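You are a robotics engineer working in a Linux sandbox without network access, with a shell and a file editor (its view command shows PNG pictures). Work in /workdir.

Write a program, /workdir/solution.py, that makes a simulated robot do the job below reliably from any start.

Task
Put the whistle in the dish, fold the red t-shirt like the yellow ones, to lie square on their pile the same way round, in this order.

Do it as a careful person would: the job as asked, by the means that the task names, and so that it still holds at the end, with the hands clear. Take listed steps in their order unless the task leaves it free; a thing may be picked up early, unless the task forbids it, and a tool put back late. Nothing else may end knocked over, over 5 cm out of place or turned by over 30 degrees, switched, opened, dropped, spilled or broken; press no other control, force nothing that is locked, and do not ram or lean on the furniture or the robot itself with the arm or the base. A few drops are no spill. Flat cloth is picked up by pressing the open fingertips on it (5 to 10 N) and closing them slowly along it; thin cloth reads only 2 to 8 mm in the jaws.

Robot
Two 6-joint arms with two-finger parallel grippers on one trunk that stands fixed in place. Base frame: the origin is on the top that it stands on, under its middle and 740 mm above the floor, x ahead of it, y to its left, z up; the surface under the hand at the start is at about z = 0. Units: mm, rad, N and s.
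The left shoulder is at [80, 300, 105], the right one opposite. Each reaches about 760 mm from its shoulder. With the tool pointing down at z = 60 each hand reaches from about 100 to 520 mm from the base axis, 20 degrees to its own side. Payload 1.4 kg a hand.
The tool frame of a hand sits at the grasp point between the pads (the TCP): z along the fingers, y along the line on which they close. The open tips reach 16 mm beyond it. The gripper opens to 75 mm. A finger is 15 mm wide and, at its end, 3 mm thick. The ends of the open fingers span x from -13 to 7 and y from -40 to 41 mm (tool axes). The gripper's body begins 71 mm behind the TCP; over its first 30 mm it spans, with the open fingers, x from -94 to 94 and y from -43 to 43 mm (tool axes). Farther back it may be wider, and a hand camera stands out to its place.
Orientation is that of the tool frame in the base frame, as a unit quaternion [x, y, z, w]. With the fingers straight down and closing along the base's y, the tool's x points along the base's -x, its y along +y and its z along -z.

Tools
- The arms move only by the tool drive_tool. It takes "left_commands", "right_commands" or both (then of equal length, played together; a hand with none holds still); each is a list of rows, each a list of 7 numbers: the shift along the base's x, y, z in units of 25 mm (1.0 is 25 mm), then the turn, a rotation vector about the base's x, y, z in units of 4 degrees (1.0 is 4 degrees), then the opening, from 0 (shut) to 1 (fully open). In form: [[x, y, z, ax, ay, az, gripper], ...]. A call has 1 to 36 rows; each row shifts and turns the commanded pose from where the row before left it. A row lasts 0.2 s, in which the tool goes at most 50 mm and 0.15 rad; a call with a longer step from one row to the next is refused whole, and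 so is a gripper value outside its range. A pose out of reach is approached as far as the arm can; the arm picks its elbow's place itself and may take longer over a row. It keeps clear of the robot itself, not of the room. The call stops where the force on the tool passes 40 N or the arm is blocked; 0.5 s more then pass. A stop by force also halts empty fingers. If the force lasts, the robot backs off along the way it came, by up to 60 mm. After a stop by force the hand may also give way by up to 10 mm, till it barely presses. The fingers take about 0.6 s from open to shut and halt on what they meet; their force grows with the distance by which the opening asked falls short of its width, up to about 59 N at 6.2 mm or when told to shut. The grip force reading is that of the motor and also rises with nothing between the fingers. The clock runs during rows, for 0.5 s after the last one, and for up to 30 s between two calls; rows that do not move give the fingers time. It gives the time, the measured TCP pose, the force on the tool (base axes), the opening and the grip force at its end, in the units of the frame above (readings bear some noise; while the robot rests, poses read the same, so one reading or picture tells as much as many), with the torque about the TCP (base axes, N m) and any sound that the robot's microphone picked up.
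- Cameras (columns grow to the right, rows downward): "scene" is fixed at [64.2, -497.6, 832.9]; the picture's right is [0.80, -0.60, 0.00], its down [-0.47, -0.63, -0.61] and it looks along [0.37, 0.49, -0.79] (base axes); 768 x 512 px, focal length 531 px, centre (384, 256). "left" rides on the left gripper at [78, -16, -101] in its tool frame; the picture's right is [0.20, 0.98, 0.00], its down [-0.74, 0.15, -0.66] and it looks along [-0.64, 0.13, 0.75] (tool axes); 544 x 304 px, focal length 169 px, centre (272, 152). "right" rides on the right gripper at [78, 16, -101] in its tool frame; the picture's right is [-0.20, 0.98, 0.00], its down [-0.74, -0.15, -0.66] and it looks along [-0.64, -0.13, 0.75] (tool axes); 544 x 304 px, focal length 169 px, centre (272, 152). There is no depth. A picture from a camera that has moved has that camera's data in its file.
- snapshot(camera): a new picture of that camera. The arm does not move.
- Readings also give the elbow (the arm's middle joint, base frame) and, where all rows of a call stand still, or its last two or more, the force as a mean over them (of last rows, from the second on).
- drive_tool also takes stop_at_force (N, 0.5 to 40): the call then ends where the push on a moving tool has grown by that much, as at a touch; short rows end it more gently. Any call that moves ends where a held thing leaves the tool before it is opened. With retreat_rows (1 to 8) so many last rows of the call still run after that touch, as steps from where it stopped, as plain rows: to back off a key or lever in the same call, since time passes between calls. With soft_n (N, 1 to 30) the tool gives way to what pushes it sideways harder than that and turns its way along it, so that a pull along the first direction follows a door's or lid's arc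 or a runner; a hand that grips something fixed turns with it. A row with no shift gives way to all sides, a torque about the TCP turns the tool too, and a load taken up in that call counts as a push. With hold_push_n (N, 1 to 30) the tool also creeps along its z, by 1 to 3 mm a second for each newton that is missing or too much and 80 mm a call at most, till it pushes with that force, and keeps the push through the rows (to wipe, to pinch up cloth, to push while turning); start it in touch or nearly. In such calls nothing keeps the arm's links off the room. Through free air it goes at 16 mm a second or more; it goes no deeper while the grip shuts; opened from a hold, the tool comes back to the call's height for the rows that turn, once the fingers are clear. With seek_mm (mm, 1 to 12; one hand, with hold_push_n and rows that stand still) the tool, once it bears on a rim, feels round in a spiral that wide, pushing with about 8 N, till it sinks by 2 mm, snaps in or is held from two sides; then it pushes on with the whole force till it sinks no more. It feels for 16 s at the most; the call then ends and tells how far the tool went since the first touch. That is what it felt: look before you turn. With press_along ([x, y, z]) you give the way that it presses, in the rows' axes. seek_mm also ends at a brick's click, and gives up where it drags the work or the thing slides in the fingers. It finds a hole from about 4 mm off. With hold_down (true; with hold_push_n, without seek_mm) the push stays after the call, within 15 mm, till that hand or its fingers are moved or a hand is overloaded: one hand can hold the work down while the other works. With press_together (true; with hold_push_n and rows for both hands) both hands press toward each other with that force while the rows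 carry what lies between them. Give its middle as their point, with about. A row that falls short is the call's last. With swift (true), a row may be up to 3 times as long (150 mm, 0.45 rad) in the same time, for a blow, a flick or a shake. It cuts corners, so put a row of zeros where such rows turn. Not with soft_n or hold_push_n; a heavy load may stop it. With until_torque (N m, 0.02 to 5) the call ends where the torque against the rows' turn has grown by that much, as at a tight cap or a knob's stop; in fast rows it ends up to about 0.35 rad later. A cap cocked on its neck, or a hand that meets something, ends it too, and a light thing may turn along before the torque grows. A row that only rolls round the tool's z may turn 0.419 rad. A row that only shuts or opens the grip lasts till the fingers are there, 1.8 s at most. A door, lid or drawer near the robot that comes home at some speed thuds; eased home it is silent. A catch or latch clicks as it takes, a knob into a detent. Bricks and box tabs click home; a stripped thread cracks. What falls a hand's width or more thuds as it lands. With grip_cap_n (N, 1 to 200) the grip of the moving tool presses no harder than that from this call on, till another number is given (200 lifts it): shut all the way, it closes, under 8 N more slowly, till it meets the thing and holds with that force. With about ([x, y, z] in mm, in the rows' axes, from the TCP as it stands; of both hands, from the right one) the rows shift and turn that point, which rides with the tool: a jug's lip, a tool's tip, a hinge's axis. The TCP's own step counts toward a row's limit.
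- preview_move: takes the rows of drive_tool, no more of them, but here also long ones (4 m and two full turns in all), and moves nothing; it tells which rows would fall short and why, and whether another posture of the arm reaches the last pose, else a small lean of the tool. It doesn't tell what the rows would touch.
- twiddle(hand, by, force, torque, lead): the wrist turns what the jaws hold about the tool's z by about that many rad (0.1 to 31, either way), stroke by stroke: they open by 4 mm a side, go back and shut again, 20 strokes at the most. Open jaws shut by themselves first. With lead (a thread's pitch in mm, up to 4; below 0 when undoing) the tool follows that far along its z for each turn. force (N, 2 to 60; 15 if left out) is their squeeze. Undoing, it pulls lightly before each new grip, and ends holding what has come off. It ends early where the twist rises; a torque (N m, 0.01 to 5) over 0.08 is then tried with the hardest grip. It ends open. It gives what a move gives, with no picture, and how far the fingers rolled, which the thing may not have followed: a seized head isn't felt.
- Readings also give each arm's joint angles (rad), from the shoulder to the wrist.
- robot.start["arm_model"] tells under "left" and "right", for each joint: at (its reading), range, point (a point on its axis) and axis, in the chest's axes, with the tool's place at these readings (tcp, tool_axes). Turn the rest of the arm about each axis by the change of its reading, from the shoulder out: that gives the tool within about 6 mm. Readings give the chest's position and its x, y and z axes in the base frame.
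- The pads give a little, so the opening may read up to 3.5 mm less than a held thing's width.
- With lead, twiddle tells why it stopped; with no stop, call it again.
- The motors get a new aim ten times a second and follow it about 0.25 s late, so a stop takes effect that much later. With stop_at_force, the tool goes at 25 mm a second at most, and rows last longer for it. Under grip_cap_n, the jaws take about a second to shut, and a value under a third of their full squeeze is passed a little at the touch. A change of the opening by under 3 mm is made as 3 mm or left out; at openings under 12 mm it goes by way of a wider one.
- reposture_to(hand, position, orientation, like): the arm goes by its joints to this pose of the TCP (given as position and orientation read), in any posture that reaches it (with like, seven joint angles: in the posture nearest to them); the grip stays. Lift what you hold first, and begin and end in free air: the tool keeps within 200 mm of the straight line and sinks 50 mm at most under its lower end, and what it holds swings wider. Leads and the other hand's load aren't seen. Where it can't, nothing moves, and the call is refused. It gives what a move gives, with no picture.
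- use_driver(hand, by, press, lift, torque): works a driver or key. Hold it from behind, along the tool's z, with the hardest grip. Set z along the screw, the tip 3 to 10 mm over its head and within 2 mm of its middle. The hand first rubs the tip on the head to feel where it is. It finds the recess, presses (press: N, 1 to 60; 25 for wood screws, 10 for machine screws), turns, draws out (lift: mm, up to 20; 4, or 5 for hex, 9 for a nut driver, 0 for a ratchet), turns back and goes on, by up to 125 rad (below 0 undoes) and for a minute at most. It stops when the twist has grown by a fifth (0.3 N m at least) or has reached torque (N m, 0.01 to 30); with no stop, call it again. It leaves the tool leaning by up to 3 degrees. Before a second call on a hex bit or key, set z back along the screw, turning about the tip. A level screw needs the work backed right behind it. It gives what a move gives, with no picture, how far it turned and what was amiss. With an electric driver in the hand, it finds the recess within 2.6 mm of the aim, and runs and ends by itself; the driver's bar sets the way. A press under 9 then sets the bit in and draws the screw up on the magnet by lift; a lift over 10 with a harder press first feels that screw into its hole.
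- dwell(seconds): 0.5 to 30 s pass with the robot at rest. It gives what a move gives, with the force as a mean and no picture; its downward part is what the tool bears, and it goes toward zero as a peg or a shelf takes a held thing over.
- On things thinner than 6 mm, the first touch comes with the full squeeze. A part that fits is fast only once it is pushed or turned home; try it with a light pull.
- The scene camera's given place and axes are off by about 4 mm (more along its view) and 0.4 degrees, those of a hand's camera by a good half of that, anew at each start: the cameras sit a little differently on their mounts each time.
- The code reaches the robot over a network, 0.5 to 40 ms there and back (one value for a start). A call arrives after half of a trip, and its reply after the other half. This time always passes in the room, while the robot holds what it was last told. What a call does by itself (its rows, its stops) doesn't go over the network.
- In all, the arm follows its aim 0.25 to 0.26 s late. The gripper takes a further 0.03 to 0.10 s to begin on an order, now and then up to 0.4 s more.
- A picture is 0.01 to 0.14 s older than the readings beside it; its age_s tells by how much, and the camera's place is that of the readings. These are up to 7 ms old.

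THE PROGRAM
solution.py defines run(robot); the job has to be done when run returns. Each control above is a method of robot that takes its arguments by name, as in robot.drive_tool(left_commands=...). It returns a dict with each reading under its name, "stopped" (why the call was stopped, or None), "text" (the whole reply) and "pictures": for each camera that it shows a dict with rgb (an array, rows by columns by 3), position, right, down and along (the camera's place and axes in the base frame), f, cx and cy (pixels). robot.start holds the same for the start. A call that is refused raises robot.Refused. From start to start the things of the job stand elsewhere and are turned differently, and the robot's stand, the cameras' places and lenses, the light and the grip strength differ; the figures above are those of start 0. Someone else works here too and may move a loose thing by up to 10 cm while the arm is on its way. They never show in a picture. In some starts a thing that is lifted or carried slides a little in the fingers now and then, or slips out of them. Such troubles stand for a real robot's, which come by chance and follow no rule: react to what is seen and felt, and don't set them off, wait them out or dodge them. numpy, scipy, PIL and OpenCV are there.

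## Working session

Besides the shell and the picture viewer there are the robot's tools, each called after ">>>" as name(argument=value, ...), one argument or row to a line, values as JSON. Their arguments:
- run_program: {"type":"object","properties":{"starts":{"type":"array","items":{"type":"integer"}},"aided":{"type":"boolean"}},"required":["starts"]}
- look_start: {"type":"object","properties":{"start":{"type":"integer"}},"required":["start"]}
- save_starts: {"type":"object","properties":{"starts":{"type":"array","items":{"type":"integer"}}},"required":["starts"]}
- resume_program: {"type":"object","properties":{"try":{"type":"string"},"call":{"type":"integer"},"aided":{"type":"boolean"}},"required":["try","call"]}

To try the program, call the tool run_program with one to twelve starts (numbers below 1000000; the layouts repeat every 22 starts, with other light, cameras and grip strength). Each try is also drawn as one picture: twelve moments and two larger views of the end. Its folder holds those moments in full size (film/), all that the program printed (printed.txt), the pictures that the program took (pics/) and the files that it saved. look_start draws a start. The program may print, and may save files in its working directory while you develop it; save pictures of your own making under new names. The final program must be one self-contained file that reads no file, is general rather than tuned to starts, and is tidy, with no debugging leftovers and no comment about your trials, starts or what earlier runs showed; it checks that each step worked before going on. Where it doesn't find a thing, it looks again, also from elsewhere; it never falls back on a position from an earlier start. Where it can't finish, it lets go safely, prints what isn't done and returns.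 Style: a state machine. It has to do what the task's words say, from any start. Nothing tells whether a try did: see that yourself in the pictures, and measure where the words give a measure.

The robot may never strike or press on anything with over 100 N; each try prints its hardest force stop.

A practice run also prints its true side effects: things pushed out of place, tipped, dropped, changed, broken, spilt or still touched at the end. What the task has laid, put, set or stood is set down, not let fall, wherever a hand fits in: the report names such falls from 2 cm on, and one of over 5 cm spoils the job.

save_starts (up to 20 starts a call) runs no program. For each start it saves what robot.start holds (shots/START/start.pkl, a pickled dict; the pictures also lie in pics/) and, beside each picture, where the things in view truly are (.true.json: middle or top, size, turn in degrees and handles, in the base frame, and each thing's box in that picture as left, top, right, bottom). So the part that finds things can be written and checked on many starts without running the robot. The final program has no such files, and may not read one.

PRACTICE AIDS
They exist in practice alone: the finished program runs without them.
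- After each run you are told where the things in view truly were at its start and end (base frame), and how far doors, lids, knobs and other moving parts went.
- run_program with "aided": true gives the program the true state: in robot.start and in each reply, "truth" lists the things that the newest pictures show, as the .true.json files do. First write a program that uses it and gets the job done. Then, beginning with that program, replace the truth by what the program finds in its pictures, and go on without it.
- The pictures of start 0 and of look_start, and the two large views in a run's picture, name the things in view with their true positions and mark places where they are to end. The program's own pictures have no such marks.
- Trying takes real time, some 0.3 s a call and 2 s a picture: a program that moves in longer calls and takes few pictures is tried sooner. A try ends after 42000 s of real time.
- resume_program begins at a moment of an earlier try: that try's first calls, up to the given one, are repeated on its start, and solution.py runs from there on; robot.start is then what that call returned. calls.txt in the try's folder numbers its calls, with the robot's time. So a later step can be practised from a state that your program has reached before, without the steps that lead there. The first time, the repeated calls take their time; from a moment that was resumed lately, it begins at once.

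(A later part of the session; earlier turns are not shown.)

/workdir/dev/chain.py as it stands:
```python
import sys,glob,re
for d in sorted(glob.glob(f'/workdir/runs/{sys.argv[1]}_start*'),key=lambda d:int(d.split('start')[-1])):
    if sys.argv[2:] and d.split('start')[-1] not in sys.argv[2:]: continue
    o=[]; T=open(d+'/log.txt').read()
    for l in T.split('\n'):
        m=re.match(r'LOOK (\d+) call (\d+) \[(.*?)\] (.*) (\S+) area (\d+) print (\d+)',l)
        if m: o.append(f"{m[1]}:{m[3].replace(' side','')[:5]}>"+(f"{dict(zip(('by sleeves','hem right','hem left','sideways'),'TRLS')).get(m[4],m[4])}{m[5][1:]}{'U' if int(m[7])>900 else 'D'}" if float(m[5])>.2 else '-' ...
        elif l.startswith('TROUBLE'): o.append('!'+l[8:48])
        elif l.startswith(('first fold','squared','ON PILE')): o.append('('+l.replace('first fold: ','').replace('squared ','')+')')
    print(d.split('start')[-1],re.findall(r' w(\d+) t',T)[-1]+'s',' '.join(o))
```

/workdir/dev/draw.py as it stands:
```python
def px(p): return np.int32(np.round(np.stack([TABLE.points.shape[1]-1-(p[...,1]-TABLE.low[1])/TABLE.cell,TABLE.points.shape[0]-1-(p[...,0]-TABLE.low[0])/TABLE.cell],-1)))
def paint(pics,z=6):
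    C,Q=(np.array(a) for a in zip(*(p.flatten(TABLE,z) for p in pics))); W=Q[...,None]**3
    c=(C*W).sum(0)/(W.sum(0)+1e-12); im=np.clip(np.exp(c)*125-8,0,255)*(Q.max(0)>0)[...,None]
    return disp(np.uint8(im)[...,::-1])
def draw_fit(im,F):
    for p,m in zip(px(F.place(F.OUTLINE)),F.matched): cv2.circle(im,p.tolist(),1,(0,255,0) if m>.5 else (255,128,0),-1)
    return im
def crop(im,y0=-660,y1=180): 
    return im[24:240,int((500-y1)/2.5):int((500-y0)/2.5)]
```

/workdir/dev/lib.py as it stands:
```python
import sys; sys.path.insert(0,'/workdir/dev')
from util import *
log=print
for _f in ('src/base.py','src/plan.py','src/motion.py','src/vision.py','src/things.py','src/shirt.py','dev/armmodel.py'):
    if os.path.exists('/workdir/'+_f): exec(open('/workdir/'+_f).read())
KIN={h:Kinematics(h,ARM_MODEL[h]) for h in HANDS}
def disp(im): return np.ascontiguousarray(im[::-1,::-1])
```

```bash
cd /workdir && MM=130 SIZE=330 COLS=6 python3 dev/peeks.py 054 fold_in_half 0,1 s,l,r 177 181 183 190 194
```

```text
(no output)
```

View /workdir/dev/m0.png

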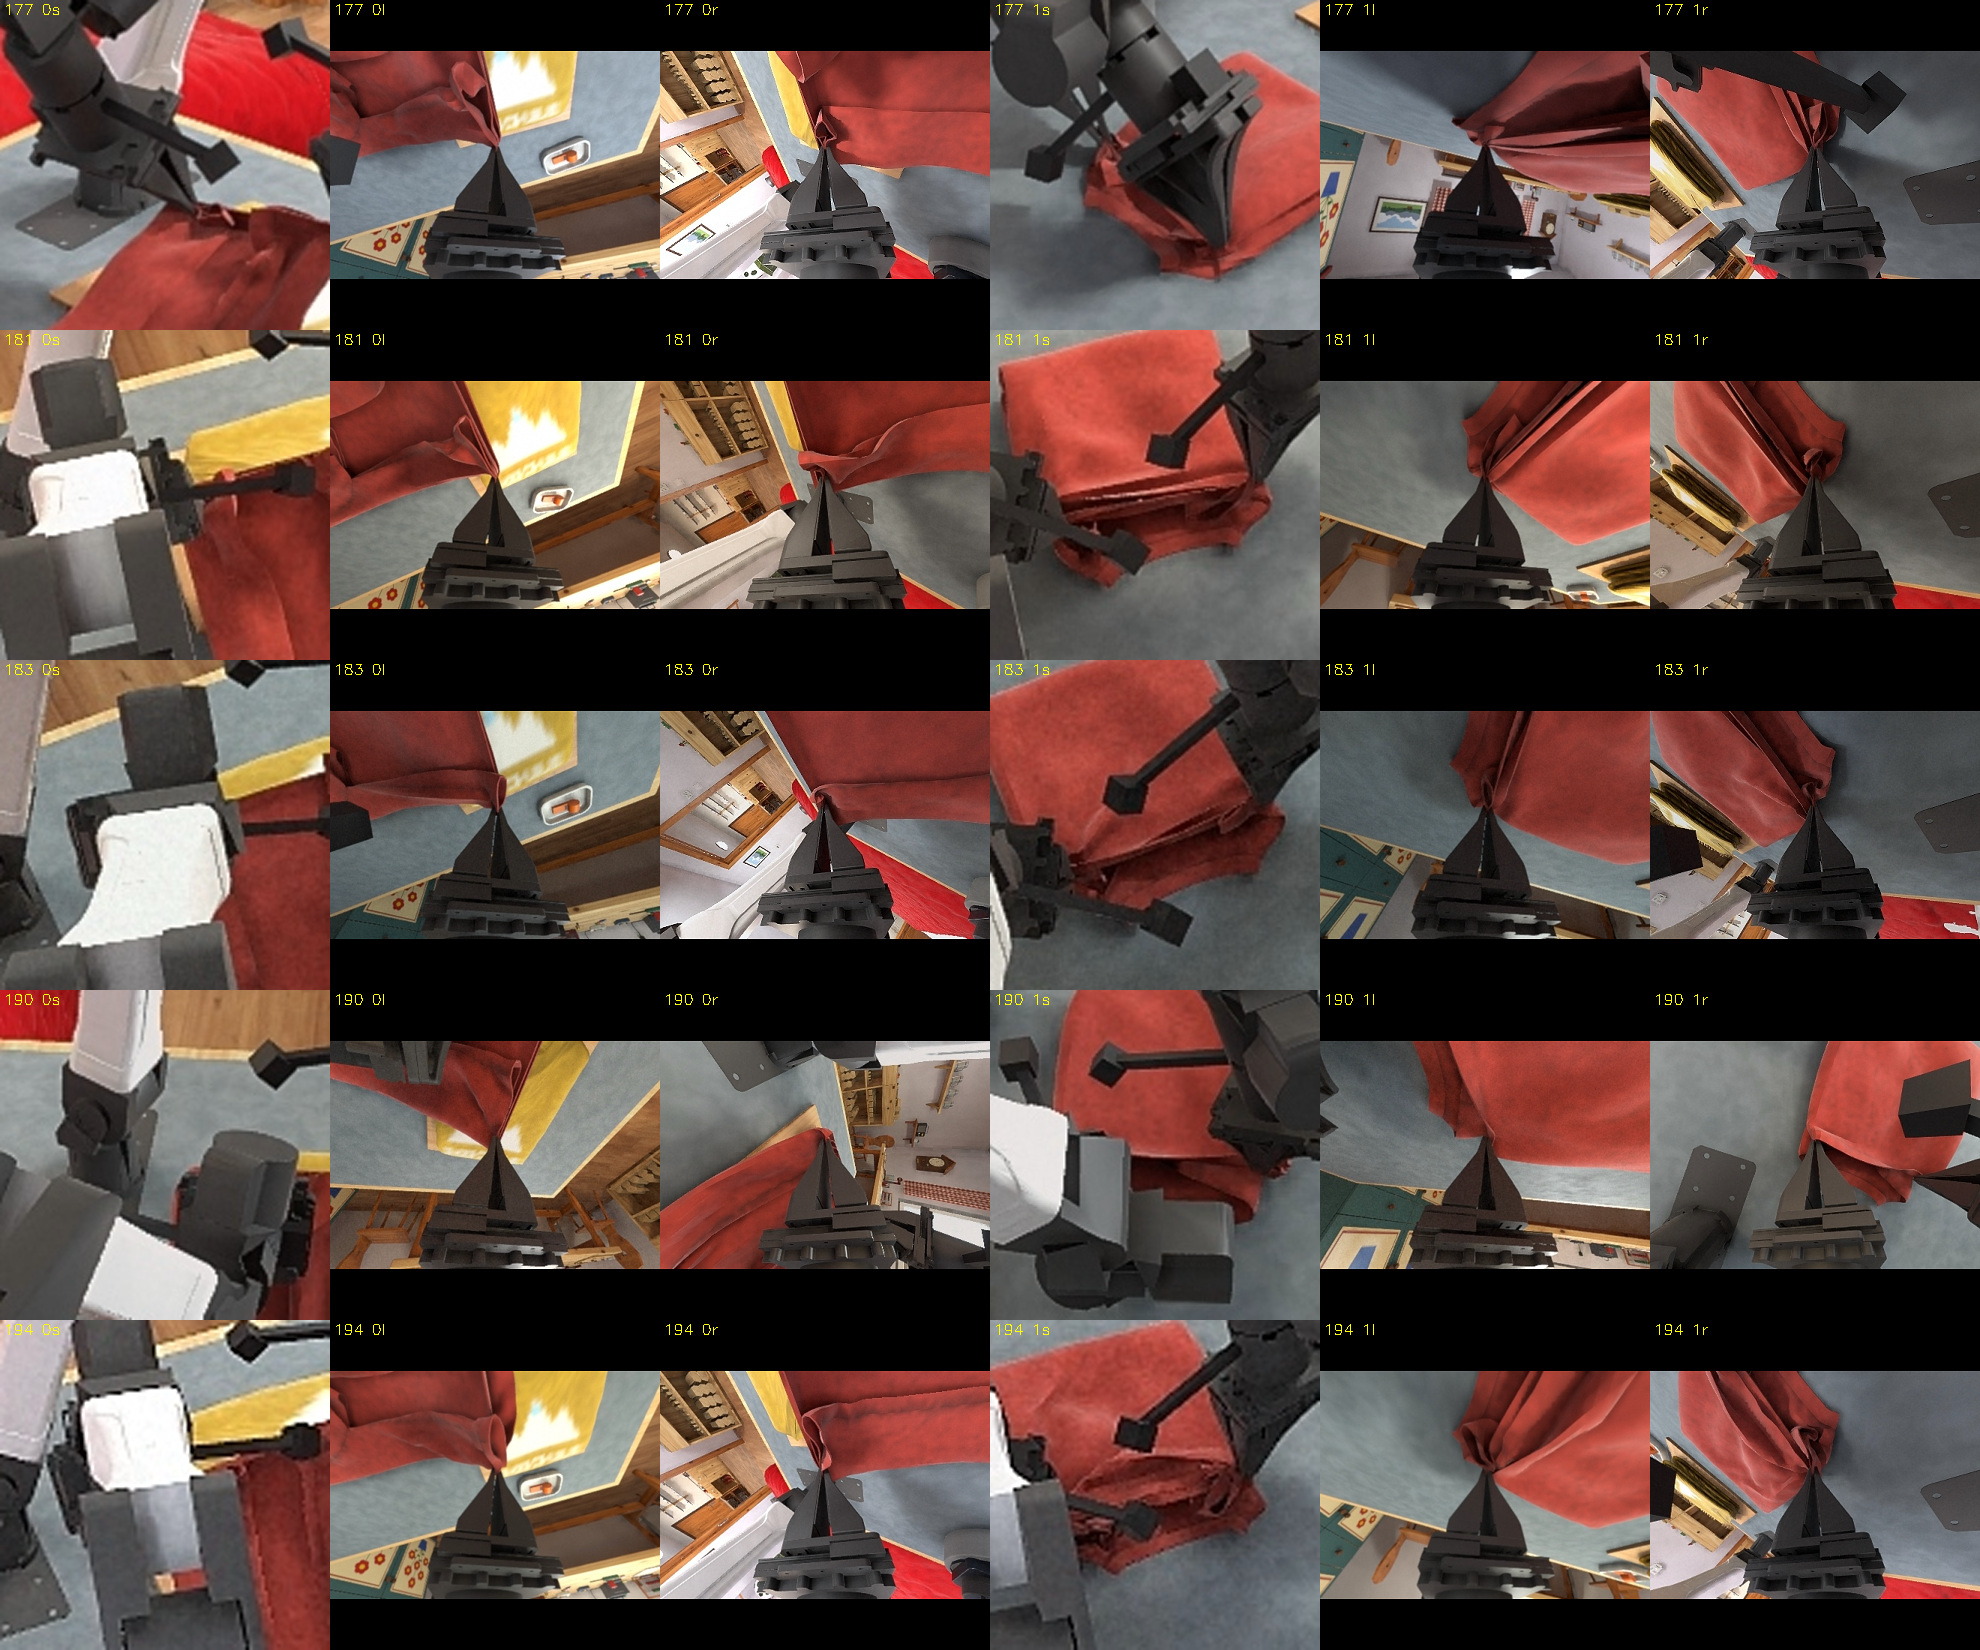

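```bash
cd /workdir && RY=96 R=50 SC=2.4 COLS=4 python3 dev/late.py 054 'second' && cp dev/m0.png dev/m1.png && RY=100 R=80 SC=2.0 COLS=4 python3 dev/late.py 054 'first'; python3 dev/chain.py 054
```

```text
176 3171s !the whistle is not in the jaws @ 1:>- 2:drag>- 3:ends>L.27D !a hand is empty @grasp>take>check_hold 4:ends>L.38D 5:drag>- 6:ends>R.85D 7:sleev>T.78D 8:diago>L.75D 9:side>S.89U 10:first>S.79D (<266,-232 85d 425x235> [14.00,95] 0.95) (collar 76 hem 210 105256) !a hand is empty @turn_over>grasp>take>ch 11:first>S.78D (<268,-233 85d 423x237> [16.41,86] 0.95) (collar 75 hem 208 104675) 12:secon>S.22D (<244,-231 84d 427x189> [12.93,5.22] 0.97) (<244,-231 84d 427x189> [12.93,5.22] 0.97) 13:half>- (<248,-76 85d 216x223> [26,4.03] 0.95) 14:drag>- 15:drag>- 16:ends>R.58U
177 2540s 1:>- 2:drag>- 3:ends>L.80D 4:side>S.89U 5:first>S.86D (<271,-224 86d 428x279> [14.68,59] 0.93) (collar 96 hem 261 117012) 6:secon>- (<228,-215 82d 436x188> [9.75,4.45] 0.96) (<228,-215 82d 436x188> [9.75,4.45] 0.96) 7:half>- (<237,-79 85d 214x199> [9.67,2.82] 0.97) (ON PILE <283,234 2d 219x218> <276,230 -6d 224x192> [[-13.94,34],[3.33,4.87],[-26,23],[15.10,-5.73]] [11.28,16.49] 0.91 True) 8:stack>-
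178 3085s 1:>- 2:drag>- 3:drag>- 4:drag>- 5:drag>- 6:ends>S.59D 7:side>S.53U 8:diago>L.82D 9:side>S.74U 10:diago>L.86D 11:side>S.83U 12:first>S.88D (<271,-229 85d 417x255> [17.83,85] 0.97) (collar 87 hem 258 111900) 13:secon>- (<229,-224 90d 423x180> [12.74,7.90] 0.97) (<229,-224 90d 423x180> [12.74,7.90] 0.97) 14:half>- (<235,-115 101d 222x222> [9.94,12.86] 0.91)
181 3166s 1:>- 2:drag>- 3:ends>- 4:drag>- 5:ends>R.86D 6:sleev>T.85D 7:diago>L.74D 8:side>S.84U 9:first>S.85D (<283,-239 83d 420x244> [13.10,74] 0.96) (collar 68 hem 246 105856) 10:secon>- (<239,-230 86d 425x176> [10.48,2.31] 0.97) (<239,-230 86d 425x176> [10.48,2.31] 0.97) 11:half>- (<244,-64 84d 219x192> [9.34,1.83] 0.96) (ON PILE <302,248 12d 211x220> <304,251 0d 220x190> [[-36,33],[14.08,-11.30],[-32,38],[9.59,-5.40]] [7.56,16.30] 0.90 True) 12:stack>-
183 3056s 1:>- 2:drag>- 3:ends>L.34U 4:drag>- 5:ends>R.88D 6:sleev>T.84D 7:diago>L.73D 8:side>S.81U 9:first>S.83D (<274,-231 90d 408x268> [27,60] 0.93) (collar 88 hem 238 110506) 10:secon>- (<239,-224 83d 429x189> [11.42,3.02] 0.96) (<239,-224 83d 429x189> [11.42,3.02] 0.96) 11:half>- (<247,-71 84d 228x206> [9.31,3.26] 0.96) (ON PILE <301,210 8d 221x241> <292,214 -3d 217x192> [[-17.65,41],[7.47,1.06],[-36,48],[26,8.39]] [9.04,12.27] 0.90 True) 12:stack>-
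185 3651s 1:>- 2:drag>L.24U 3:ends>L.54D 4:side>R.30U 5:drag>- 6:ends>- 7:drag>- 8:ends>R.84D 9:sleev>T.86D 10:diago>L.70D 11:side>S.89U 12:first>S.79D (<273,-259 87d 421x252> [12.67,87] 0.93) (collar 99 hem 210 108069) 13:secon>- (<240,-255 81d 423x191> [15.76,3.68] 0.95) (<240,-255 81d 423x191> [15.76,3.68] 0.95) !stopped in row 5 (right hand): the arm w 14:secon>- (<222,-148 83d 199x216> [21,19.35] 0.95) (ON PILE <274,101 4d 195x263> <266,119 -6d 219x187> [[-31,37],[-4.51,2.02],[-51,69],[15.54,34]] [11.18,18.04] 0.91 True) 15:stack>-
188 2981s 1:>- 2:drag>- 3:drag>- 4:drag>- 5:ends>L.23D 6:sleev>- !a hand is empty @grasp>take>check_hold 7:sleev>- 8:drag>- 9:ends>L.79U 10:side>S.85D 11:side>S.82U 12:first>S.45D (<269,-232 86d 401x230> [37,72] 0.93) (collar 75 hem 210 95450) 13:side>S.57U 14:diago>L.79D 15:side>S.80U
189 3388s 1:>- 2:drag>- 3:drag>- 4:ends>R.69U 5:sleev>T.78D 6:diago>L.70D 7:side>S.82D 8:side>S.85D 9:first>S.88D (<277,-227 85d 425x259> [14.35,85] 0.96) (collar 99 hem 241 114750) 10:secon>- (<245,-224 83d 430x187> [9.14,4.61] 0.97) (<245,-224 83d 430x187> [9.14,4.61] 0.97) 11:half>- (<253,-80 87d 216x202> [6.80,4.11] 0.96) !a hand fell short of its goal @move>play 12:half>- (ON PILE <275,172 21d 202x220> <306,192 3d 229x184> [[-83,24],[47,-39],[-21,59],[-15.50,-2.80]] [12.91,9.84] 0.92 True) 13:stack>-
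190 3642s 1:>- 2:drag>- 3:drag>- 4:ends>- 5:sleev>S.39U 6:diago>S.40D 7:drag>- 8:ends>- 9:sleev>R.51D 10:drag>- 11:drag>- 12:ends>L.56D 13:side>S.80U 14:first>S.90D (<286,-218 88d 409x271> [21,65] 0.96) (collar 82 hem 262 113569) 15:secon>- (<235,-211 90d 424x171> [12,7.00] 0.97) (<235,-211 90d 424x171> [12,7.00] 0.97) 16:half>- (<227,-79 88d 230x204> [9.91,3.83] 0.95) (ON PILE <308,206 0d 226x214> <295,205 -6d 214x188> [[0.38,26],[-3.50,3.59],[-25,21],[22,-1.64]] [9.50,17] 0.93 True) 17:stack>-
192 2991s 1:>- 2:drag>L.26U 3:drag>- 4:ends>R.83U 5:sleev>T.82D 6:diago>L.79D 7:side>S.87D 8:side>S.87D 9:first>S.88D (<275,-236 86d 426x256> [15.99,69] 0.96) (collar 86 hem 250 112550) 10:secon>- (<230,-229 86d 434x166> [8.69,2.64] 0.97) (<230,-229 86d 434x166> [8.69,2.64] 0.97) 11:half>- (<232,-72 85d 216x178> [16.58,1.82] 0.97) (ON PILE <307,248 9d 219x207> <299,245 0d 220x182> [[-14.77,29],[3.03,-7.37],[-31,23],[19.24,-12.58]] [9.77,7.31] 0.90 True) 12:stack>-
194 2763s 1:>- 2:drag>- 3:drag>- 4:ends>L.40D 5:drag>- 6:ends>L.90D 7:side>S.78U 8:first>S.83D (<278,-220 90d 421x256> [17,77] 0.95) (collar 78 hem 236 111175) 9:secon>- (<238,-218 86d 426x173> [8.23,2.93] 0.97) (<238,-218 86d 426x173> [8.23,2.93] 0.97) 10:half>- (<244,-74 90d 208x193> [9.50,2.00] 0.95) (ON PILE <307,260 8d 214x207> <299,258 0d 215x188> [[-14.52,26],[-1.82,-4.99],[-32,21],[15.29,-9.51]] [8.21,16.30] 0.94 True) 11:stack>-
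197 3147s 1:>- 2:drag>R.25D 3:ends>L.26D 4:drag>- 5:ends>L.80U 6:side>S.85D 7:side>S.83D 8:first>S.87D (<275,-244 84d 417x257> [12.48,76] 0.96) (collar 94 hem 252 110044) 9:secon>- (<240,-237 85d 419x180> [12.28,2.86] 0.97) (<240,-237 85d 419x180> [12.28,2.86] 0.97) 10:half>- (<244,-76 85d 209x195> [6.41,2.31] 0.96) (ON PILE <298,266 0d 221x188> <287,271 0d 212x190> [[6.50,-4.75],[-13.50,-4.75],[-13.50,5.25],[6.50,5.25]] [14.50,2] 0.93 True) 11:stack>-
```

View /workdir/dev/m1.png

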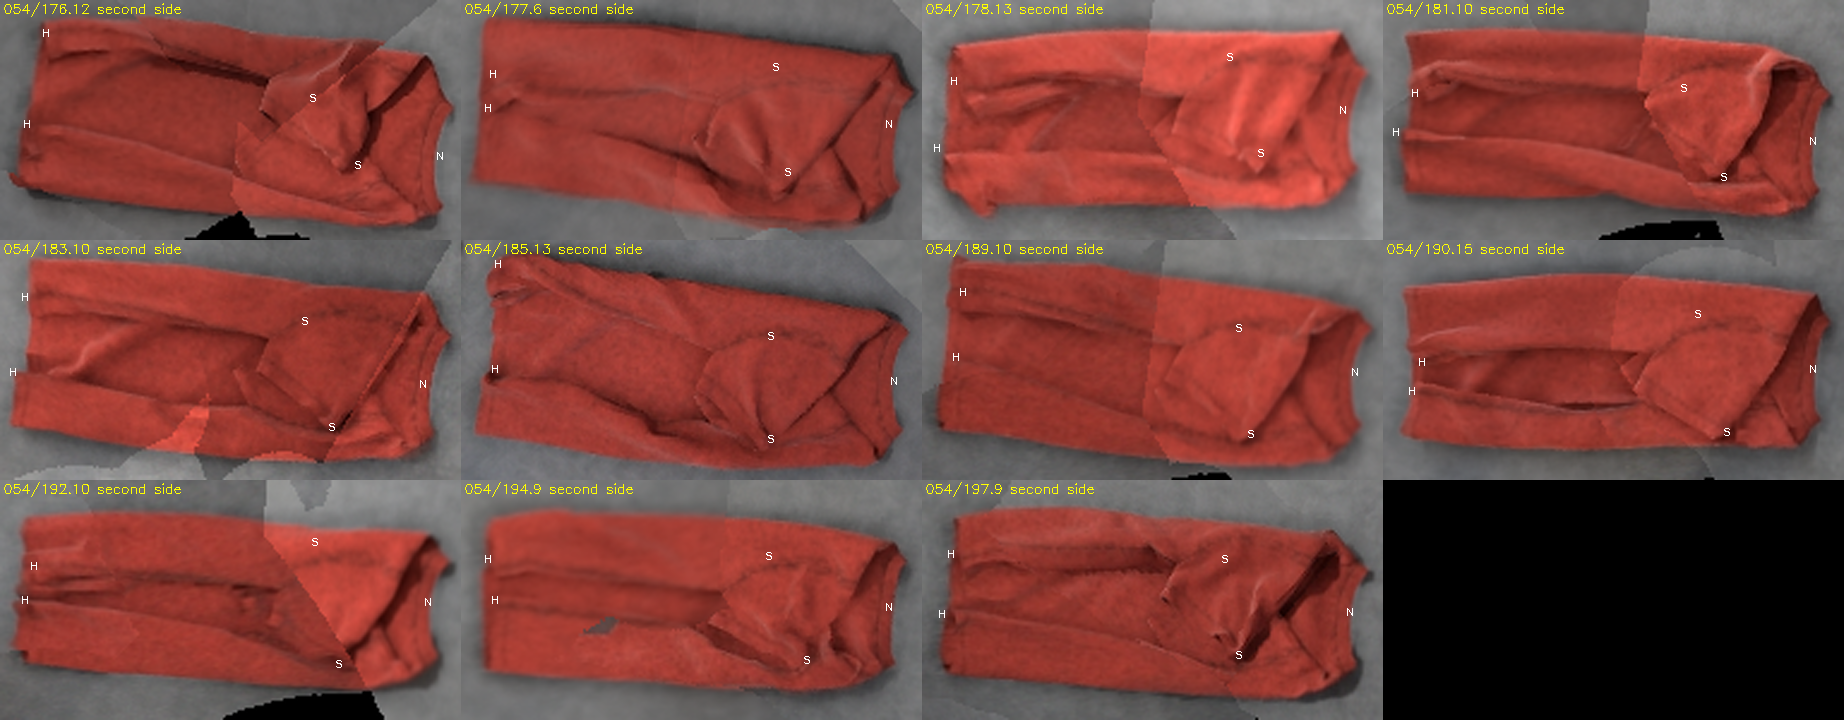

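View /workdir/dev/m0.png

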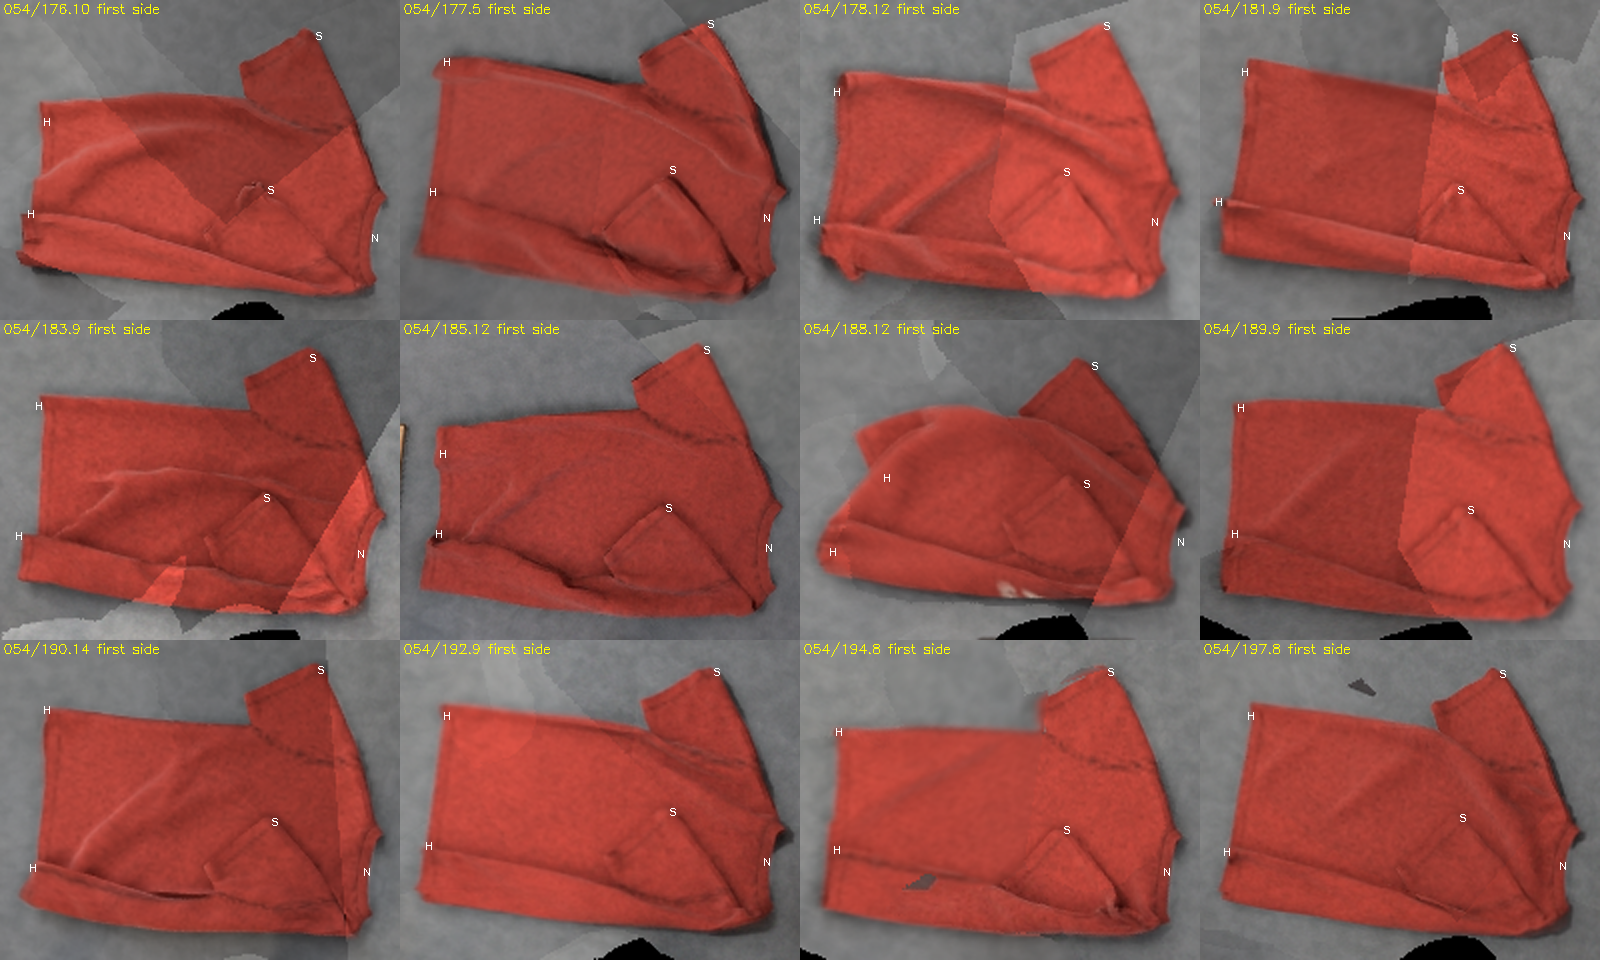

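```bash
cd /workdir && grep -h dragged runs/054_*/log.txt | cut -c1-120; for s in 178 185; do echo == $s;  sed -n '/STATE fold_in_half/,/STATE inspect/p' runs/054_start$s/log.txt | grep -vE 'snap.*(left|right) $' | cut -c1-250 | head -60; done; echo == 189;  sed -n '/STATE stack/,/STATE inspect/p' runs/054_start189/log.txt | grep -vE '^      l|snap' | cut -c1-250 | tail -12
```

```text
dragged [26,259,0] [-12.50,-5,0] 0.78 0.51
dragged [35,242,0] [-5,2.50,0] 0.87 1
dragged [-1.98,254,0] [35,-40,0] 0.58 0.02
dragged [17.43,259,0] [2.50,2.50,0] 0.86 0.97
dragged [31,252,0] [-5,-2.50,0] 0.85 0.96
dragged [36,220,0] [-35,2.50,0] 0.69 1
dragged [30,252,0] [-10,-2.50,0] 0.86 0.87
dragged [0.00,241,0] [-10,-15,0] 0.90 1.00
dragged [20,258,0] [-7.50,0,0] 0.85 1.00
dragged [15.49,248,0] [2.50,2.50,0] 0.85 0.90
dragged [23,266,0] [-7.50,2.50,0] 0.83 0.69
== 178
STATE fold_in_half
[217] w2779 t322.9 | l [306, -134, 79] F[2, -2, 0] w22.1 g0 | r [156, -146, 82] F[1, 0, 2] w22.1 g0 
  rehearse left 1 [0.31,-2.13,-0]
  rehearse right 1 [-4.65,-7.11,-0]
[220] w2783 t325.5 | l [299, -11, 85] F[3, -1, 0] w49.1 g0 | r [134, -33, 77] F[0, 0, 1] w49.1 g0 
  aim left [-1,-0,0] [1,0,3] wrong 0 3663
  aim right [0,0,0] [-2,2,0] wrong 0.02 4478
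[223] w2794 t327.4 | l [304, -16, 32] F[0, 0, 1] w49.1 g0 | r [138, -25, 27] F[-2, -1, 7] w49.1 g0 
[224] w2829 t330.3 | l [296, -31, 23] F[-1, 3, 5] w4.1 g19 | r [149, -33, 28] F[-2, 2, 6] w3.4 g18 
turn [[291,-41,0],[151,-51,-0]] {left:[310,-395,20] right:[151,-396,20]} [-1.98,254,0] 1.20 0.94
      l [296,-16,8] z[-0.30,-0.10,-0.90] y[0.20,1,-0.20] r [146,-24,6] z[0.50,0.20,-0.80] y[-0.40,0.90,-0.10]
      l [303,-68,105] z[0,-0.20,-1] y[0.20,1,-0.20] r [147,-74,105] z[0.50,0.50,-0.70] y[-0.50,0.80,0.20]
      l [303,-23,105] z[0,-0.10,-1] y[0.20,1,-0.10] r [146,-29,105] z[0.40,0.70,-0.70] y[-0.20,0.70,0.60]
      l [304,22,105] z[0,-0,-1] y[0.20,1,0] r [146,16,105] z[0.20,0.80,-0.60] y[-0.20,0.60,0.80]
      l [306,67,105] z[0,-0,-1] y[0.20,1,0] r [145,61,105] z[0,0.80,-0.60] y[-0.10,0.60,0.80]
      l [305,111,105] z[0,-0,-1] y[0.20,1,0] r [145,105,105] z[-0.20,0.80,-0.60] y[0.10,0.60,0.80]
      l [304,156,105] z[0,-0,-1] y[0.20,1,0] r [144,150,105] z[-0.20,0.80,-0.60] y[0.10,0.60,0.80]
      l [302,200,105] z[0,0.10,-1] y[0.20,1,0.10] r [144,195,105] z[-0.20,0.80,-0.60] y[0.10,0.60,0.80]
      l [302,200,105] z[0,0.10,-1] y[0.20,1,0.10] r [144,195,105] z[-0.20,0.80,-0.60] y[0.10,0.60,0.80]
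      l [303,160,139] z[0.10,0.10,-1] y[0.10,1,0.10] r [145,155,139] z[-0.20,0.90,-0.50] y[0.20,0.50,0.80]
      l [306,109,162] z[0.20,0,-1] y[0,1,0] r [146,105,162] z[-0.10,0.90,-0.40] y[-0,0.40,0.90]
      l [307,52,170] z[0.30,0.10,-1] y[-0.10,1,0] r [148,50,170] z[-0.10,0.90,-0.30] y[0.10,0.30,0.90]
      l [307,-5,163] z[0.20,-0.10,-1] y[-0.10,1,-0.10] r [150,-6,163] z[-0.10,0.90,-0.30] y[0.20,0.40,0.90]
      l [308,-57,142] z[0.20,-0.20,-1] y[-0.20,1,-0.20] r [151,-56,142] z[-0,0.90,-0.40] y[0.20,0.40,0.90]
      l [308,-99,109] z[0.20,-0.10,-1] y[-0.30,0.90,-0.20] r [152,-97,109] z[0.10,0.90,-0.40] y[0.20,0.40,0.90]
      l [308,-128,67] z[0.20,-0.10,-1] y[-0.30,0.90,-0.20] r [153,-124,67] z[0.10,0.90,-0.50] y[0.30,0.50,0.80]
      l [309,-138,20] z[-0,-0.10,-1] y[-0.20,1,-0.10] r [153,-135,20] z[0.10,0.70,-0.70] y[0.30,0.70,0.70]
[225] w2852 t331.9 | l [300, -67, 108] F[-2, 2, -1] w4.1 g19 | r [139, -94, 118] F[0, 0, -1] w3.4 g17 
[226] w2895 t335.2 | l [304, 192, 127] F[0, -1, 0] w4.1 g19 | r [148, 178, 114] F[0, -2, -1] w3.4 g17 
[227] snap 84 scene {own_corners:[[188,187,116],[278,189,125],[164,-75,20],[266,-42,7]] neck:[210,-162,2] lies_open:0.45 top_z:127}
dragged [-1.98,254,0] [35,-40,0] 0.58 0.02
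PEEK 85
[228] snap 85 scene {own_corners:[[188,187,116],[278,189,125],[164,-75,20],[266,-42,7]] neck:[210,-162,2] lies_open:0.45 top_z:127}
[231] w2966 t340.2 | l [342, -174, 53] F[0, 1, 0] w4.1 g18 | r [185, -186, 35] F[0, 0, 0] w3.2 g17 
[232] w2979 t341.2 | l [341, -174, 31] F[2, -3, 3] w4.1 g19 | r [185, -186, 32] F[1, 0, 1] w3.2 g17 
[233] w2989 t341.9 | l [340, -173, 32] F[0, -1, 2] w4.1 g18 | r [185, -187, 31] F[0, 1, 1] w3.2 g17 
PEEK 88
[234] snap 88 scene {own_corners:[[234,-212,13],[322,-189,22],[168,-80,11],[274,-57,7]] neck:[208,-165,2] lies_open:0.30 top_z:43}
[237] w3079 t349.1 | l [338, -207, 86] F[3, -5, 1] w23.0 g0 | r [183, -222, 91] F[0, 1, -1] w22.3 g0 
STATE inspect
== 185
STATE fold_in_half
[218] w2906 t335.0 | l [324, -203, 77] F[1, -2, 1] w22.1 g0 | r [157, -193, 87] F[-1, -1, 1] w23.0 g0 
  rehearse left 1 [-5.24,-13.77,0]
  rehearse right 0.30 [3.14,3.85,-0]
[221] w2909 t336.9 | l [360, -36, 91] F[0, -1, 0] w49.3 g0 | r [182, -44, 77] F[0, 1, 1] w49.0 g0 
  aim left [-4,-0,-0] [-1,-5,-0] wrong 0 4586
  aim right [-0,1,0] [2,3,0] wrong 0.02 2803
[224] w2919 t338.7 | l [364, -44, 28] F[0, 1, 0] w49.3 g0 | r [189, -39, 28] F[-3, -2, 9] w48.7 g0 
[225] w2960 t342.1 | l [354, -60, 17] F[0, 1, 2] w2.0 g53 | r [195, -53, 29] F[-2, 2, 6] w7.0 g33 
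turn [[346,-76,0],[194,-59,-0]] {left:[297,-437,20] right:[128,-410,20]} [36,220,0] 1.32 0.53
      l [358,-45,8] z[0.10,-0.30,-1] y[0.50,0.80,-0.20] r [191,-41,4] z[0.30,-0,-0.90] y[0,-1,0]
      l [354,-96,105] z[0.20,-0.40,-0.90] y[0.60,0.80,-0.20] r [177,-91,105] z[0.20,0.10,-1] y[-0.20,-1,-0.10]
      l [359,-49,105] z[0.20,-0.30,-0.90] y[0.60,0.80,-0.10] r [184,-44,105] z[0.20,0.10,-1] y[-0.10,-1,-0.10]
      l [366,-2,105] z[0.10,-0.20,-1] y[0.60,0.80,-0.10] r [192,3,105] z[0.10,0.20,-1] y[-0.10,-1,-0.20]
      l [374,45,105] z[0.10,-0.10,-1] y[0.60,0.80,0] r [199,50,105] z[0.20,0.30,-0.90] y[-0,-0.90,-0.30]
      l [382,93,105] z[0.10,0.10,-1] y[0.60,0.80,0.10] r [206,97,105] z[0.20,0.40,-0.90] y[0,-0.90,-0.40]
      l [389,138,105] z[0.10,0.20,-1] y[0.60,0.80,0.20] r [214,144,105] z[0.20,0.60,-0.70] y[0.10,-0.80,-0.60]
      l [389,138,105] z[0.10,0.20,-1] y[0.60,0.80,0.20] r [214,144,105] z[0.20,0.60,-0.70] y[0.10,-0.80,-0.60]
      l [383,99,139] z[0.20,0.10,-1] y[0.40,0.90,0.20] r [207,104,139] z[0.20,0.70,-0.70] y[0.10,-0.80,-0.70]
      l [375,46,162] z[0.30,-0.10,-0.90] y[0.30,1,0] r [199,53,162] z[0.20,0.60,-0.80] y[0,-0.80,-0.60]
      l [366,-12,170] z[0.40,-0.10,-0.90] y[0.10,1,-0] r [190,-3,170] z[0.30,0.50,-0.80] y[0,-0.80,-0.60]
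      l [358,-70,163] z[0.50,-0.20,-0.90] y[0.30,1,-0] r [181,-60,163] z[0.40,0.50,-0.80] y[0,-0.90,-0.50]
      l [351,-123,142] z[0.50,-0.20,-0.80] y[0.10,1,-0.10] r [174,-112,142] z[0.40,0.40,-0.80] y[-0,-0.90,-0.40]
      l [345,-165,109] z[0.60,-0.10,-0.80] y[-0.10,1,-0.20] r [168,-154,109] z[0.40,0.30,-0.90] y[-0.10,-0.90,-0.40]
      l [340,-193,67] z[0.60,-0.10,-0.80] y[-0.10,1,-0.20] r [163,-183,67] z[0.30,0.30,-0.90] y[-0.60,-0.70,-0.40]
      l [339,-204,20] z[0.60,-0.10,-0.80] y[-0.10,1,-0.20] r [161,-195,20] z[0.20,0.20,-1] y[-0.70,-0.70,-0.30]
[226] w2982 t343.7 | l [343, -90, 110] F[-1, 1, -2] w2.0 g53 | r [169, -104, 115] F[0, 0, -1] w7.0 g32 
[227] w3022 t346.4 | l [386, 128, 123] F[1, -1, 0] w2.0 g53 | r [210, 132, 123] F[0, 1, 1] w6.7 g30 
[228] snap 85 scene {own_corners:[[248,126,105],[383,119,116],[167,-111,21],[275,-118,5]] neck:[217,-242,2] lies_open:0.50 top_z:123}
dragged [36,220,0] [-35,2.50,0] 0.69 1
PEEK 86
[229] snap 86 scene {own_corners:[[248,126,105],[383,119,116],[167,-111,21],[275,-118,5]] neck:[217,-242,2] lies_open:0.50 top_z:123}
[232] w3096 t351.0 | l [297, -202, 48] F[1, -2, 2] w2.0 g53 | r [120, -189, 43] F[1, 0, 4] w6.7 g31 
[233] w3107 t351.7 | l [294, -202, 39] F[1, -2, 2] w2.0 g53 | r [120, -189, 43] F[0, 0, 2] w6.7 g30  right hand out of reach, approached as far as the arm can: row 1 (row 1: the arm would meet the robot's body; short by 3.0 mm and 0.0 rad)
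[234] w3119 t352.4 | l [294, -200, 33] F[1, -2, 1] w2.0 g53 | r [120, -189, 43] F[0, 1, 3] w6.7 g30  right hand out of reach, approached as far as the arm can: row 1 (row 1: the arm would meet the robot's body; short by 5.0 mm and 0.0 rad)
PEEK 89
[235] snap 89 scene {own_corners:[[167,-220,42],[287,-217,28],[165,-119,14],[273,-119,5]] neck:[218,-243,2] lies_open:0.27 top_z:51}
[238] w3184 t358.8 | l [294, -199, 30] F[0, 0, 0] w23.0 g0 | r [125, -180, 46] F[0, 1, 0] w22.7 g0 stopped in row 5 (right hand): the arm was blocked (hand on the robot's body); the commanded pose is now the measured one right hand out of reach, appr
TROUBLE stopped in row 5 (right hand): the arm was blocked (hand on the robot's body); the commanded pose is now the measured one @turn_over>release>play
[239] w3200 t361.0 | l [278, -194, 102] F[1, -3, 0] w33.9 g0 | r [124, -169, 124] F[0, 0, -1] w33.6 g0  stops so far: 1
STATE inspect
== 189
[238] w3145 t329.7 | l [400, 254, 88] F[0, -2, 0] w6.5 g42 | r [405, 121, 85] F[-5, -1, 1] w6.2 g29 
PEEK 103
collar 0 39
[242] w3196 t331.0 | l [364, 246, 114] F[3, 0, 0] w6.5 g41 | r [382, 118, 112] F[-1, 2, 0] w6.2 g28 
[243] w3245 t334.4 | l [172, 242, 257] F[0, -4, 0] w6.5 g42 | r [192, 121, 292] F[1, 6, 2] w5.3 g56  left hand out of reach, approached as far as the arm can: row 14 (row 14: joint 4 at its end (1 is at the shoulder); short by 16.0 mm and 0.105 rad)
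[244] w3258 t335.5 | l [189, 246, 276] F[1, -6, 0] w6.5 g42 | r [205, 114, 313] F[-3, 4, -4] w5.3 g56 
[245] w3269 t336.4 | l [191, 248, 284] F[2, -5, 1] w6.5 g42 | r [208, 113, 319] F[-3, 4, -5] w5.3 g56  left hand out of reach, approached as far as the arm can: row 2 (row 2: joint 4 at its end (1 is at the shoulder); short by 8.0 mm and 0.0 rad)
PEEK 106
[249] w3339 t340.6 | l [333, 244, 70] F[-4, 2, 14] w6.5 g42 | r [390, 131, 83] F[-1, 3, 2] w5.3 g56 
TROUBLE a hand fell short of its goal @move>play
[250] w3370 t343.0 | l [368, 258, 120] F[0, 0, -2] w33.5 g0 | r [418, 97, 134] F[3, 2, 1] w34.1 g0 
STATE inspect
```

```bash
cd /workdir && cat dev/mock.py dev/m3.sh dev/lib.py dev/ed.py dev/draw.py
```

```text
"""Kinematics-only stand-in for the robot with a flat picture world, to catch errors before a slow run."""
import pickle, json, sys, numpy as np, importlib.util, os, cv2, glob, time
from scipy.spatial.transform import Rotation
sys.path[:0]=['/workdir/src','/workdir/dev']
from base import Kinematics, vec, gap
from armmodel import ARM_MODEL
from util import load_pic
KIN={h:Kinematics(h,ARM_MODEL[h]) for h in ('left','right')}
CAM={'left':(vec(78,-16,-100.3),vec(.203,.979,0),vec(-.643,.133,.754)),'right':(vec(77.7,14.8,-100.5),vec(-.203,.979,0),vec(-.643,-.133,.754))}
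def H(c,z): 
    K=np.array([[c['f'],0,c['cx']-.5],[0,c['f'],c['cy']-.5],[0,0,1]]); R=np.array([c['right'],c['down'],c['along']])
    return K@R@np.array([[1,0,0],[0,1,0],[0,0,z]]-np.outer(c['position'],[0,0,1]))
rng=np.random.default_rng(0); g=cv2.GaussianBlur(rng.normal(0,1,(700,400)),(0,0),2.5); TEX=np.uint8(np.dstack([125+g/g.std()*5]*3)); FRONT=float(os.environ.get('FRONT',570))
TEX[:,int((FRONT+100)/2):]=(170,120,80); TM=np.array([[2,0,-100],[0,2,-850],[0,0,1.]])
RED,WHITE,YEL=(170,55,45),(215,205,195),(190,150,40)
def rect(x,y,a,b,yaw=0): 
    c,s=np.cos(yaw),np.sin(yaw); return np.array([(a,b),(-a,b),(-a,-b),(a,-b)])/2@np.array([[c,s],[-s,c]])+(x,y)
def render(c,things,size):
    im=cv2.warpPerspective(TEX,H(c,0)@TM,size,borderValue=(150,100,70))
    for poly,z,col in things:
        uv=H(c,z)@np.c_[poly,np.ones(len(poly))].T
        if uv[2].min()>5: cv2.fillPoly(im,[np.int32((uv[:2]/uv[2]).T*16)],col,cv2.LINE_AA,4)
        else:
            m=np.zeros((700,400),np.uint8); cv2.fillPoly(m,[np.int32((poly-(-100,-850))/2)],255); m=cv2.warpPerspective(m,H(c,z)@TM,size); im[m>127]=col
    return im
PX,PY=eval(os.environ.get('PILE','285,209'))
class Refused(Exception): pass
class Mock:
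    Refused=Refused
    def __init__(s,m):
        s.start=pickle.load(open(f'/workdir/shots/4/start.pkl','rb')); s.start['truth']=None; s.start['time']=10.*int(os.environ.get('STEP',0))
        s.r={k:v for k,v in s.start.items()}; s.pre={}; s.k=int(os.environ.get('STEP',0)); s.held=False; s.cam=load_pic('/workdir/shots/0/pics/000_scene.png')
        y=min(PY-88-45,60)-30; yf=min(y,-25)
        S=lambda sh,x,y:(sh.corners[:,:2]+(x,y),5,RED); pr=lambda x,y,z=5:(rect(x,y,70,70),z,WHITE)
        heap=[(rect(390,-380,170,170,.5),5,RED)]
        s.seq=[heap,heap,[(rect(330,y-400,120,330,.1),5,RED)],[(np.array([(330,y),(270,y-200),(330,y-470),(390,y-200)])-(0,110),5,RED)],[S(m.HEM_RIGHT,130,y-470)],[S(m.BY_SLEEVES,130,y-225),pr(220,y-225)],
               [S(m.HEM_LEFT,130,y+15)],[S(m.SIDEWAYS,245,y+20)],[S(m.SIDEWAYS,245,y+20),pr(245,y-250)],[(np.maximum(m.SIDEWAYS.corners[:,:2],(-92,-999))+(245,yf+24),5,RED)],
               [(rect(240,yf+24-215,178,425,-.06),5,RED)],[(rect(240,min(PY-88-38,35)-108,188,228,-.06),5,RED)],[(rect(PX,PY,222,185),58,RED),pr(PX+40,PY,58)]]
    def drive_tool(s,left_commands=None,right_commands=None,swift=False,**kw):
        r=dict(s.r); QS={h:[KIN[h].from_readings(r[h+'_joint angles'])] for h in KIN}; s.n=getattr(s,'n',0)+1
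        if left_commands and right_commands: assert len(left_commands)==len(right_commands)
        for h,rows in (('left',left_commands),('right',right_commands)):
            if not rows: continue
            assert 1<=len(rows)<=36
            p=np.array(r[h+'_position'],float); R=Rotation.from_quat(r[h+'_orientation'])
            p[2]-=s.pre.pop(h,0)
            if kw.get('hold_push_n'): s.pre[h]=12 if kw['hold_push_n']>4 else 6
            for row in rows:
                d=np.array(row[:3])*25; rv=np.radians(np.array(row[3:6])*4); f=3 if swift else 1
                assert np.linalg.norm(d)<=50*f and np.linalg.norm(rv)<=.15*f and 0<=row[6]<=1,(d,rv)
                p=p+d; R=Rotation.from_rotvec(rv)*R
                q,mg=KIN[h].inverse(p,R.as_matrix())
                QS[h].append(q)
                if mg<0 and (q[2]<.45 or np.delete(np.minimum(q-KIN[h].low,KIN[h].high-q),2).min()<0): print('MOCK unreachable',h,p.round(),q.round(2))
            q=q.copy(); q[[0,4,5]]*=KIN[h].sign; q[4]+=np.pi/2; r[h+'_joint angles']=list(np.insert(q,2,0))
            r[h+'_position']=list(map(float,p.round(1))); r[h+'_orientation']=list(map(float,R.as_quat())); r[h+'_gripper_width']=max(17 if s.k==0 else 4,75*row[6]); r[h+'_grip_force']=15 if row[6]==0 else 0
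        BL={h:KIN[h].balls(np.array(QS[h])) for h in KIN}; RR=Kinematics.RADII; G=gap(BL['left'],RR,BL['right'],RR)
        C=min((np.linalg.norm(np.maximum(np.abs(b[:,3:-2]-(PX,PY,0))-(114,94,50),0),axis=-1)-RR[3:-2]).min() for b in BL.values())
        S=min(gap(b[:,13:],RR[13:],b[:,:6],RR[:6]).min() for b in BL.values())
        if G.min()<22 or C<10 or S<12: print(f'MOCK step {s.k} call {s.n}: arms {G.min():.0f} (row {G.argmin()}/{len(G)-1}) pile {C:.0f} self {S:.0f}')
        held=r['left_grip_force']+r['right_grip_force']>5
        if s.held and not held: s.k=min(s.k+1,len(s.seq)-1)
        s.held=held
        r['time']=round(r['time']+.5+.2*len(rows or left_commands),1); r['pictures']={}
        r['stopped']=None; r['text']=''; s.r=r
        return s.r
    def snapshot(s,camera):
        s.n=getattr(s,'n',0)+1
        things=[(rect(PX,PY,270,220),8,(200,150,100))]+[(rect(PX,PY,216,178),z,YEL) for z in (14,30,46)]+[(rect(PX+50,PY,60,90),46,WHITE),(rect(506,265,100,70),16,(210,210,210)),
                (rect(506,265,51,19) if s.k else rect(488,130,51,19,1),11,(230,110,40))]+s.seq[12 if s.k==11 and s.held and s.r['left_position'][1]>PY else s.k]
        if camera=='scene': c=dict(s.cam); c['rgb']=render(c,things,(768,512))
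        else:
            p=np.array(s.r[camera+'_position']); R=Rotation.from_quat(s.r[camera+'_orientation']).as_matrix(); o,r,a=CAM[camera]
            c=dict(position=p+R@o,right=R@r,down=R@np.cross(a,r),along=R@a,f=169,cx=272,cy=152); c['rgb']=render(c,things,(544,304))
        return {'stopped':None,'pictures':{camera:c}}
    def dwell(s,seconds): return s.r
    def preview_move(s,**k): return {'text':'ok'}
if __name__=='__main__':
    spec=importlib.util.spec_from_file_location('sol','/workdir/solution.py'); m=importlib.util.module_from_spec(spec); spec.loader.exec_module(m)
    os.makedirs('/tmp/mock',exist_ok=True); os.chdir('/tmp/mock')
    m.run(Mock(m))
#!/bin/bash
cd /workdir; for p in ${PILES:-292,282 285,215 255,109}; do echo PILE $p; PILE=$p STEP=${STEP:-10} PYTHONDONTWRITEBYTECODE=1 python3 dev/mock.py; grep "TROUBLE\|^turn" /tmp/mock/log.txt;  grep -A18 "^stack" /tmp/mock/log.txt | sed -n "${L:-1,3p;6p;12p;18p}"; done
import sys; sys.path.insert(0,'/workdir/dev')
from util import *
log=print
for _f in ('src/base.py','src/plan.py','src/motion.py','src/vision.py','src/things.py','src/shirt.py','dev/armmodel.py'):
    if os.path.exists('/workdir/'+_f): exec(open('/workdir/'+_f).read())
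KIN={h:Kinematics(h,ARM_MODEL[h]) for h in HANDS}
def disp(im): return np.ascontiguousarray(im[::-1,::-1])
def edit(p,*pairs):
    s=open(p).read()
    for a,b in pairs:
        assert s.count(a)==1,(p,a,s.count(a)); s=s.replace(a,b)
    open(p,'w').write(s)
def between(p,a,b,new):
    s=open(p).read(); i=s.index(a); j=s.index(b,i) if b else len(s); open(p,'w').write(s[:i]+new+s[j:])
def px(p): return np.int32(np.round(np.stack([TABLE.points.shape[1]-1-(p[...,1]-TABLE.low[1])/TABLE.cell,TABLE.points.shape[0]-1-(p[...,0]-TABLE.low[0])/TABLE.cell],-1)))
def paint(pics,z=6):
    C,Q=(np.array(a) for a in zip(*(p.flatten(TABLE,z) for p in pics))); W=Q[...,None]**3
    c=(C*W).sum(0)/(W.sum(0)+1e-12); im=np.clip(np.exp(c)*125-8,0,255)*(Q.max(0)>0)[...,None]
    return disp(np.uint8(im)[...,::-1])
def draw_fit(im,F):
    for p,m in zip(px(F.place(F.OUTLINE)),F.matched): cv2.circle(im,p.tolist(),1,(0,255,0) if m>.5 else (255,128,0),-1)
    return im
def crop(im,y0=-660,y1=180): 
    return im[24:240,int((500-y1)/2.5):int((500-y0)/2.5)]
```

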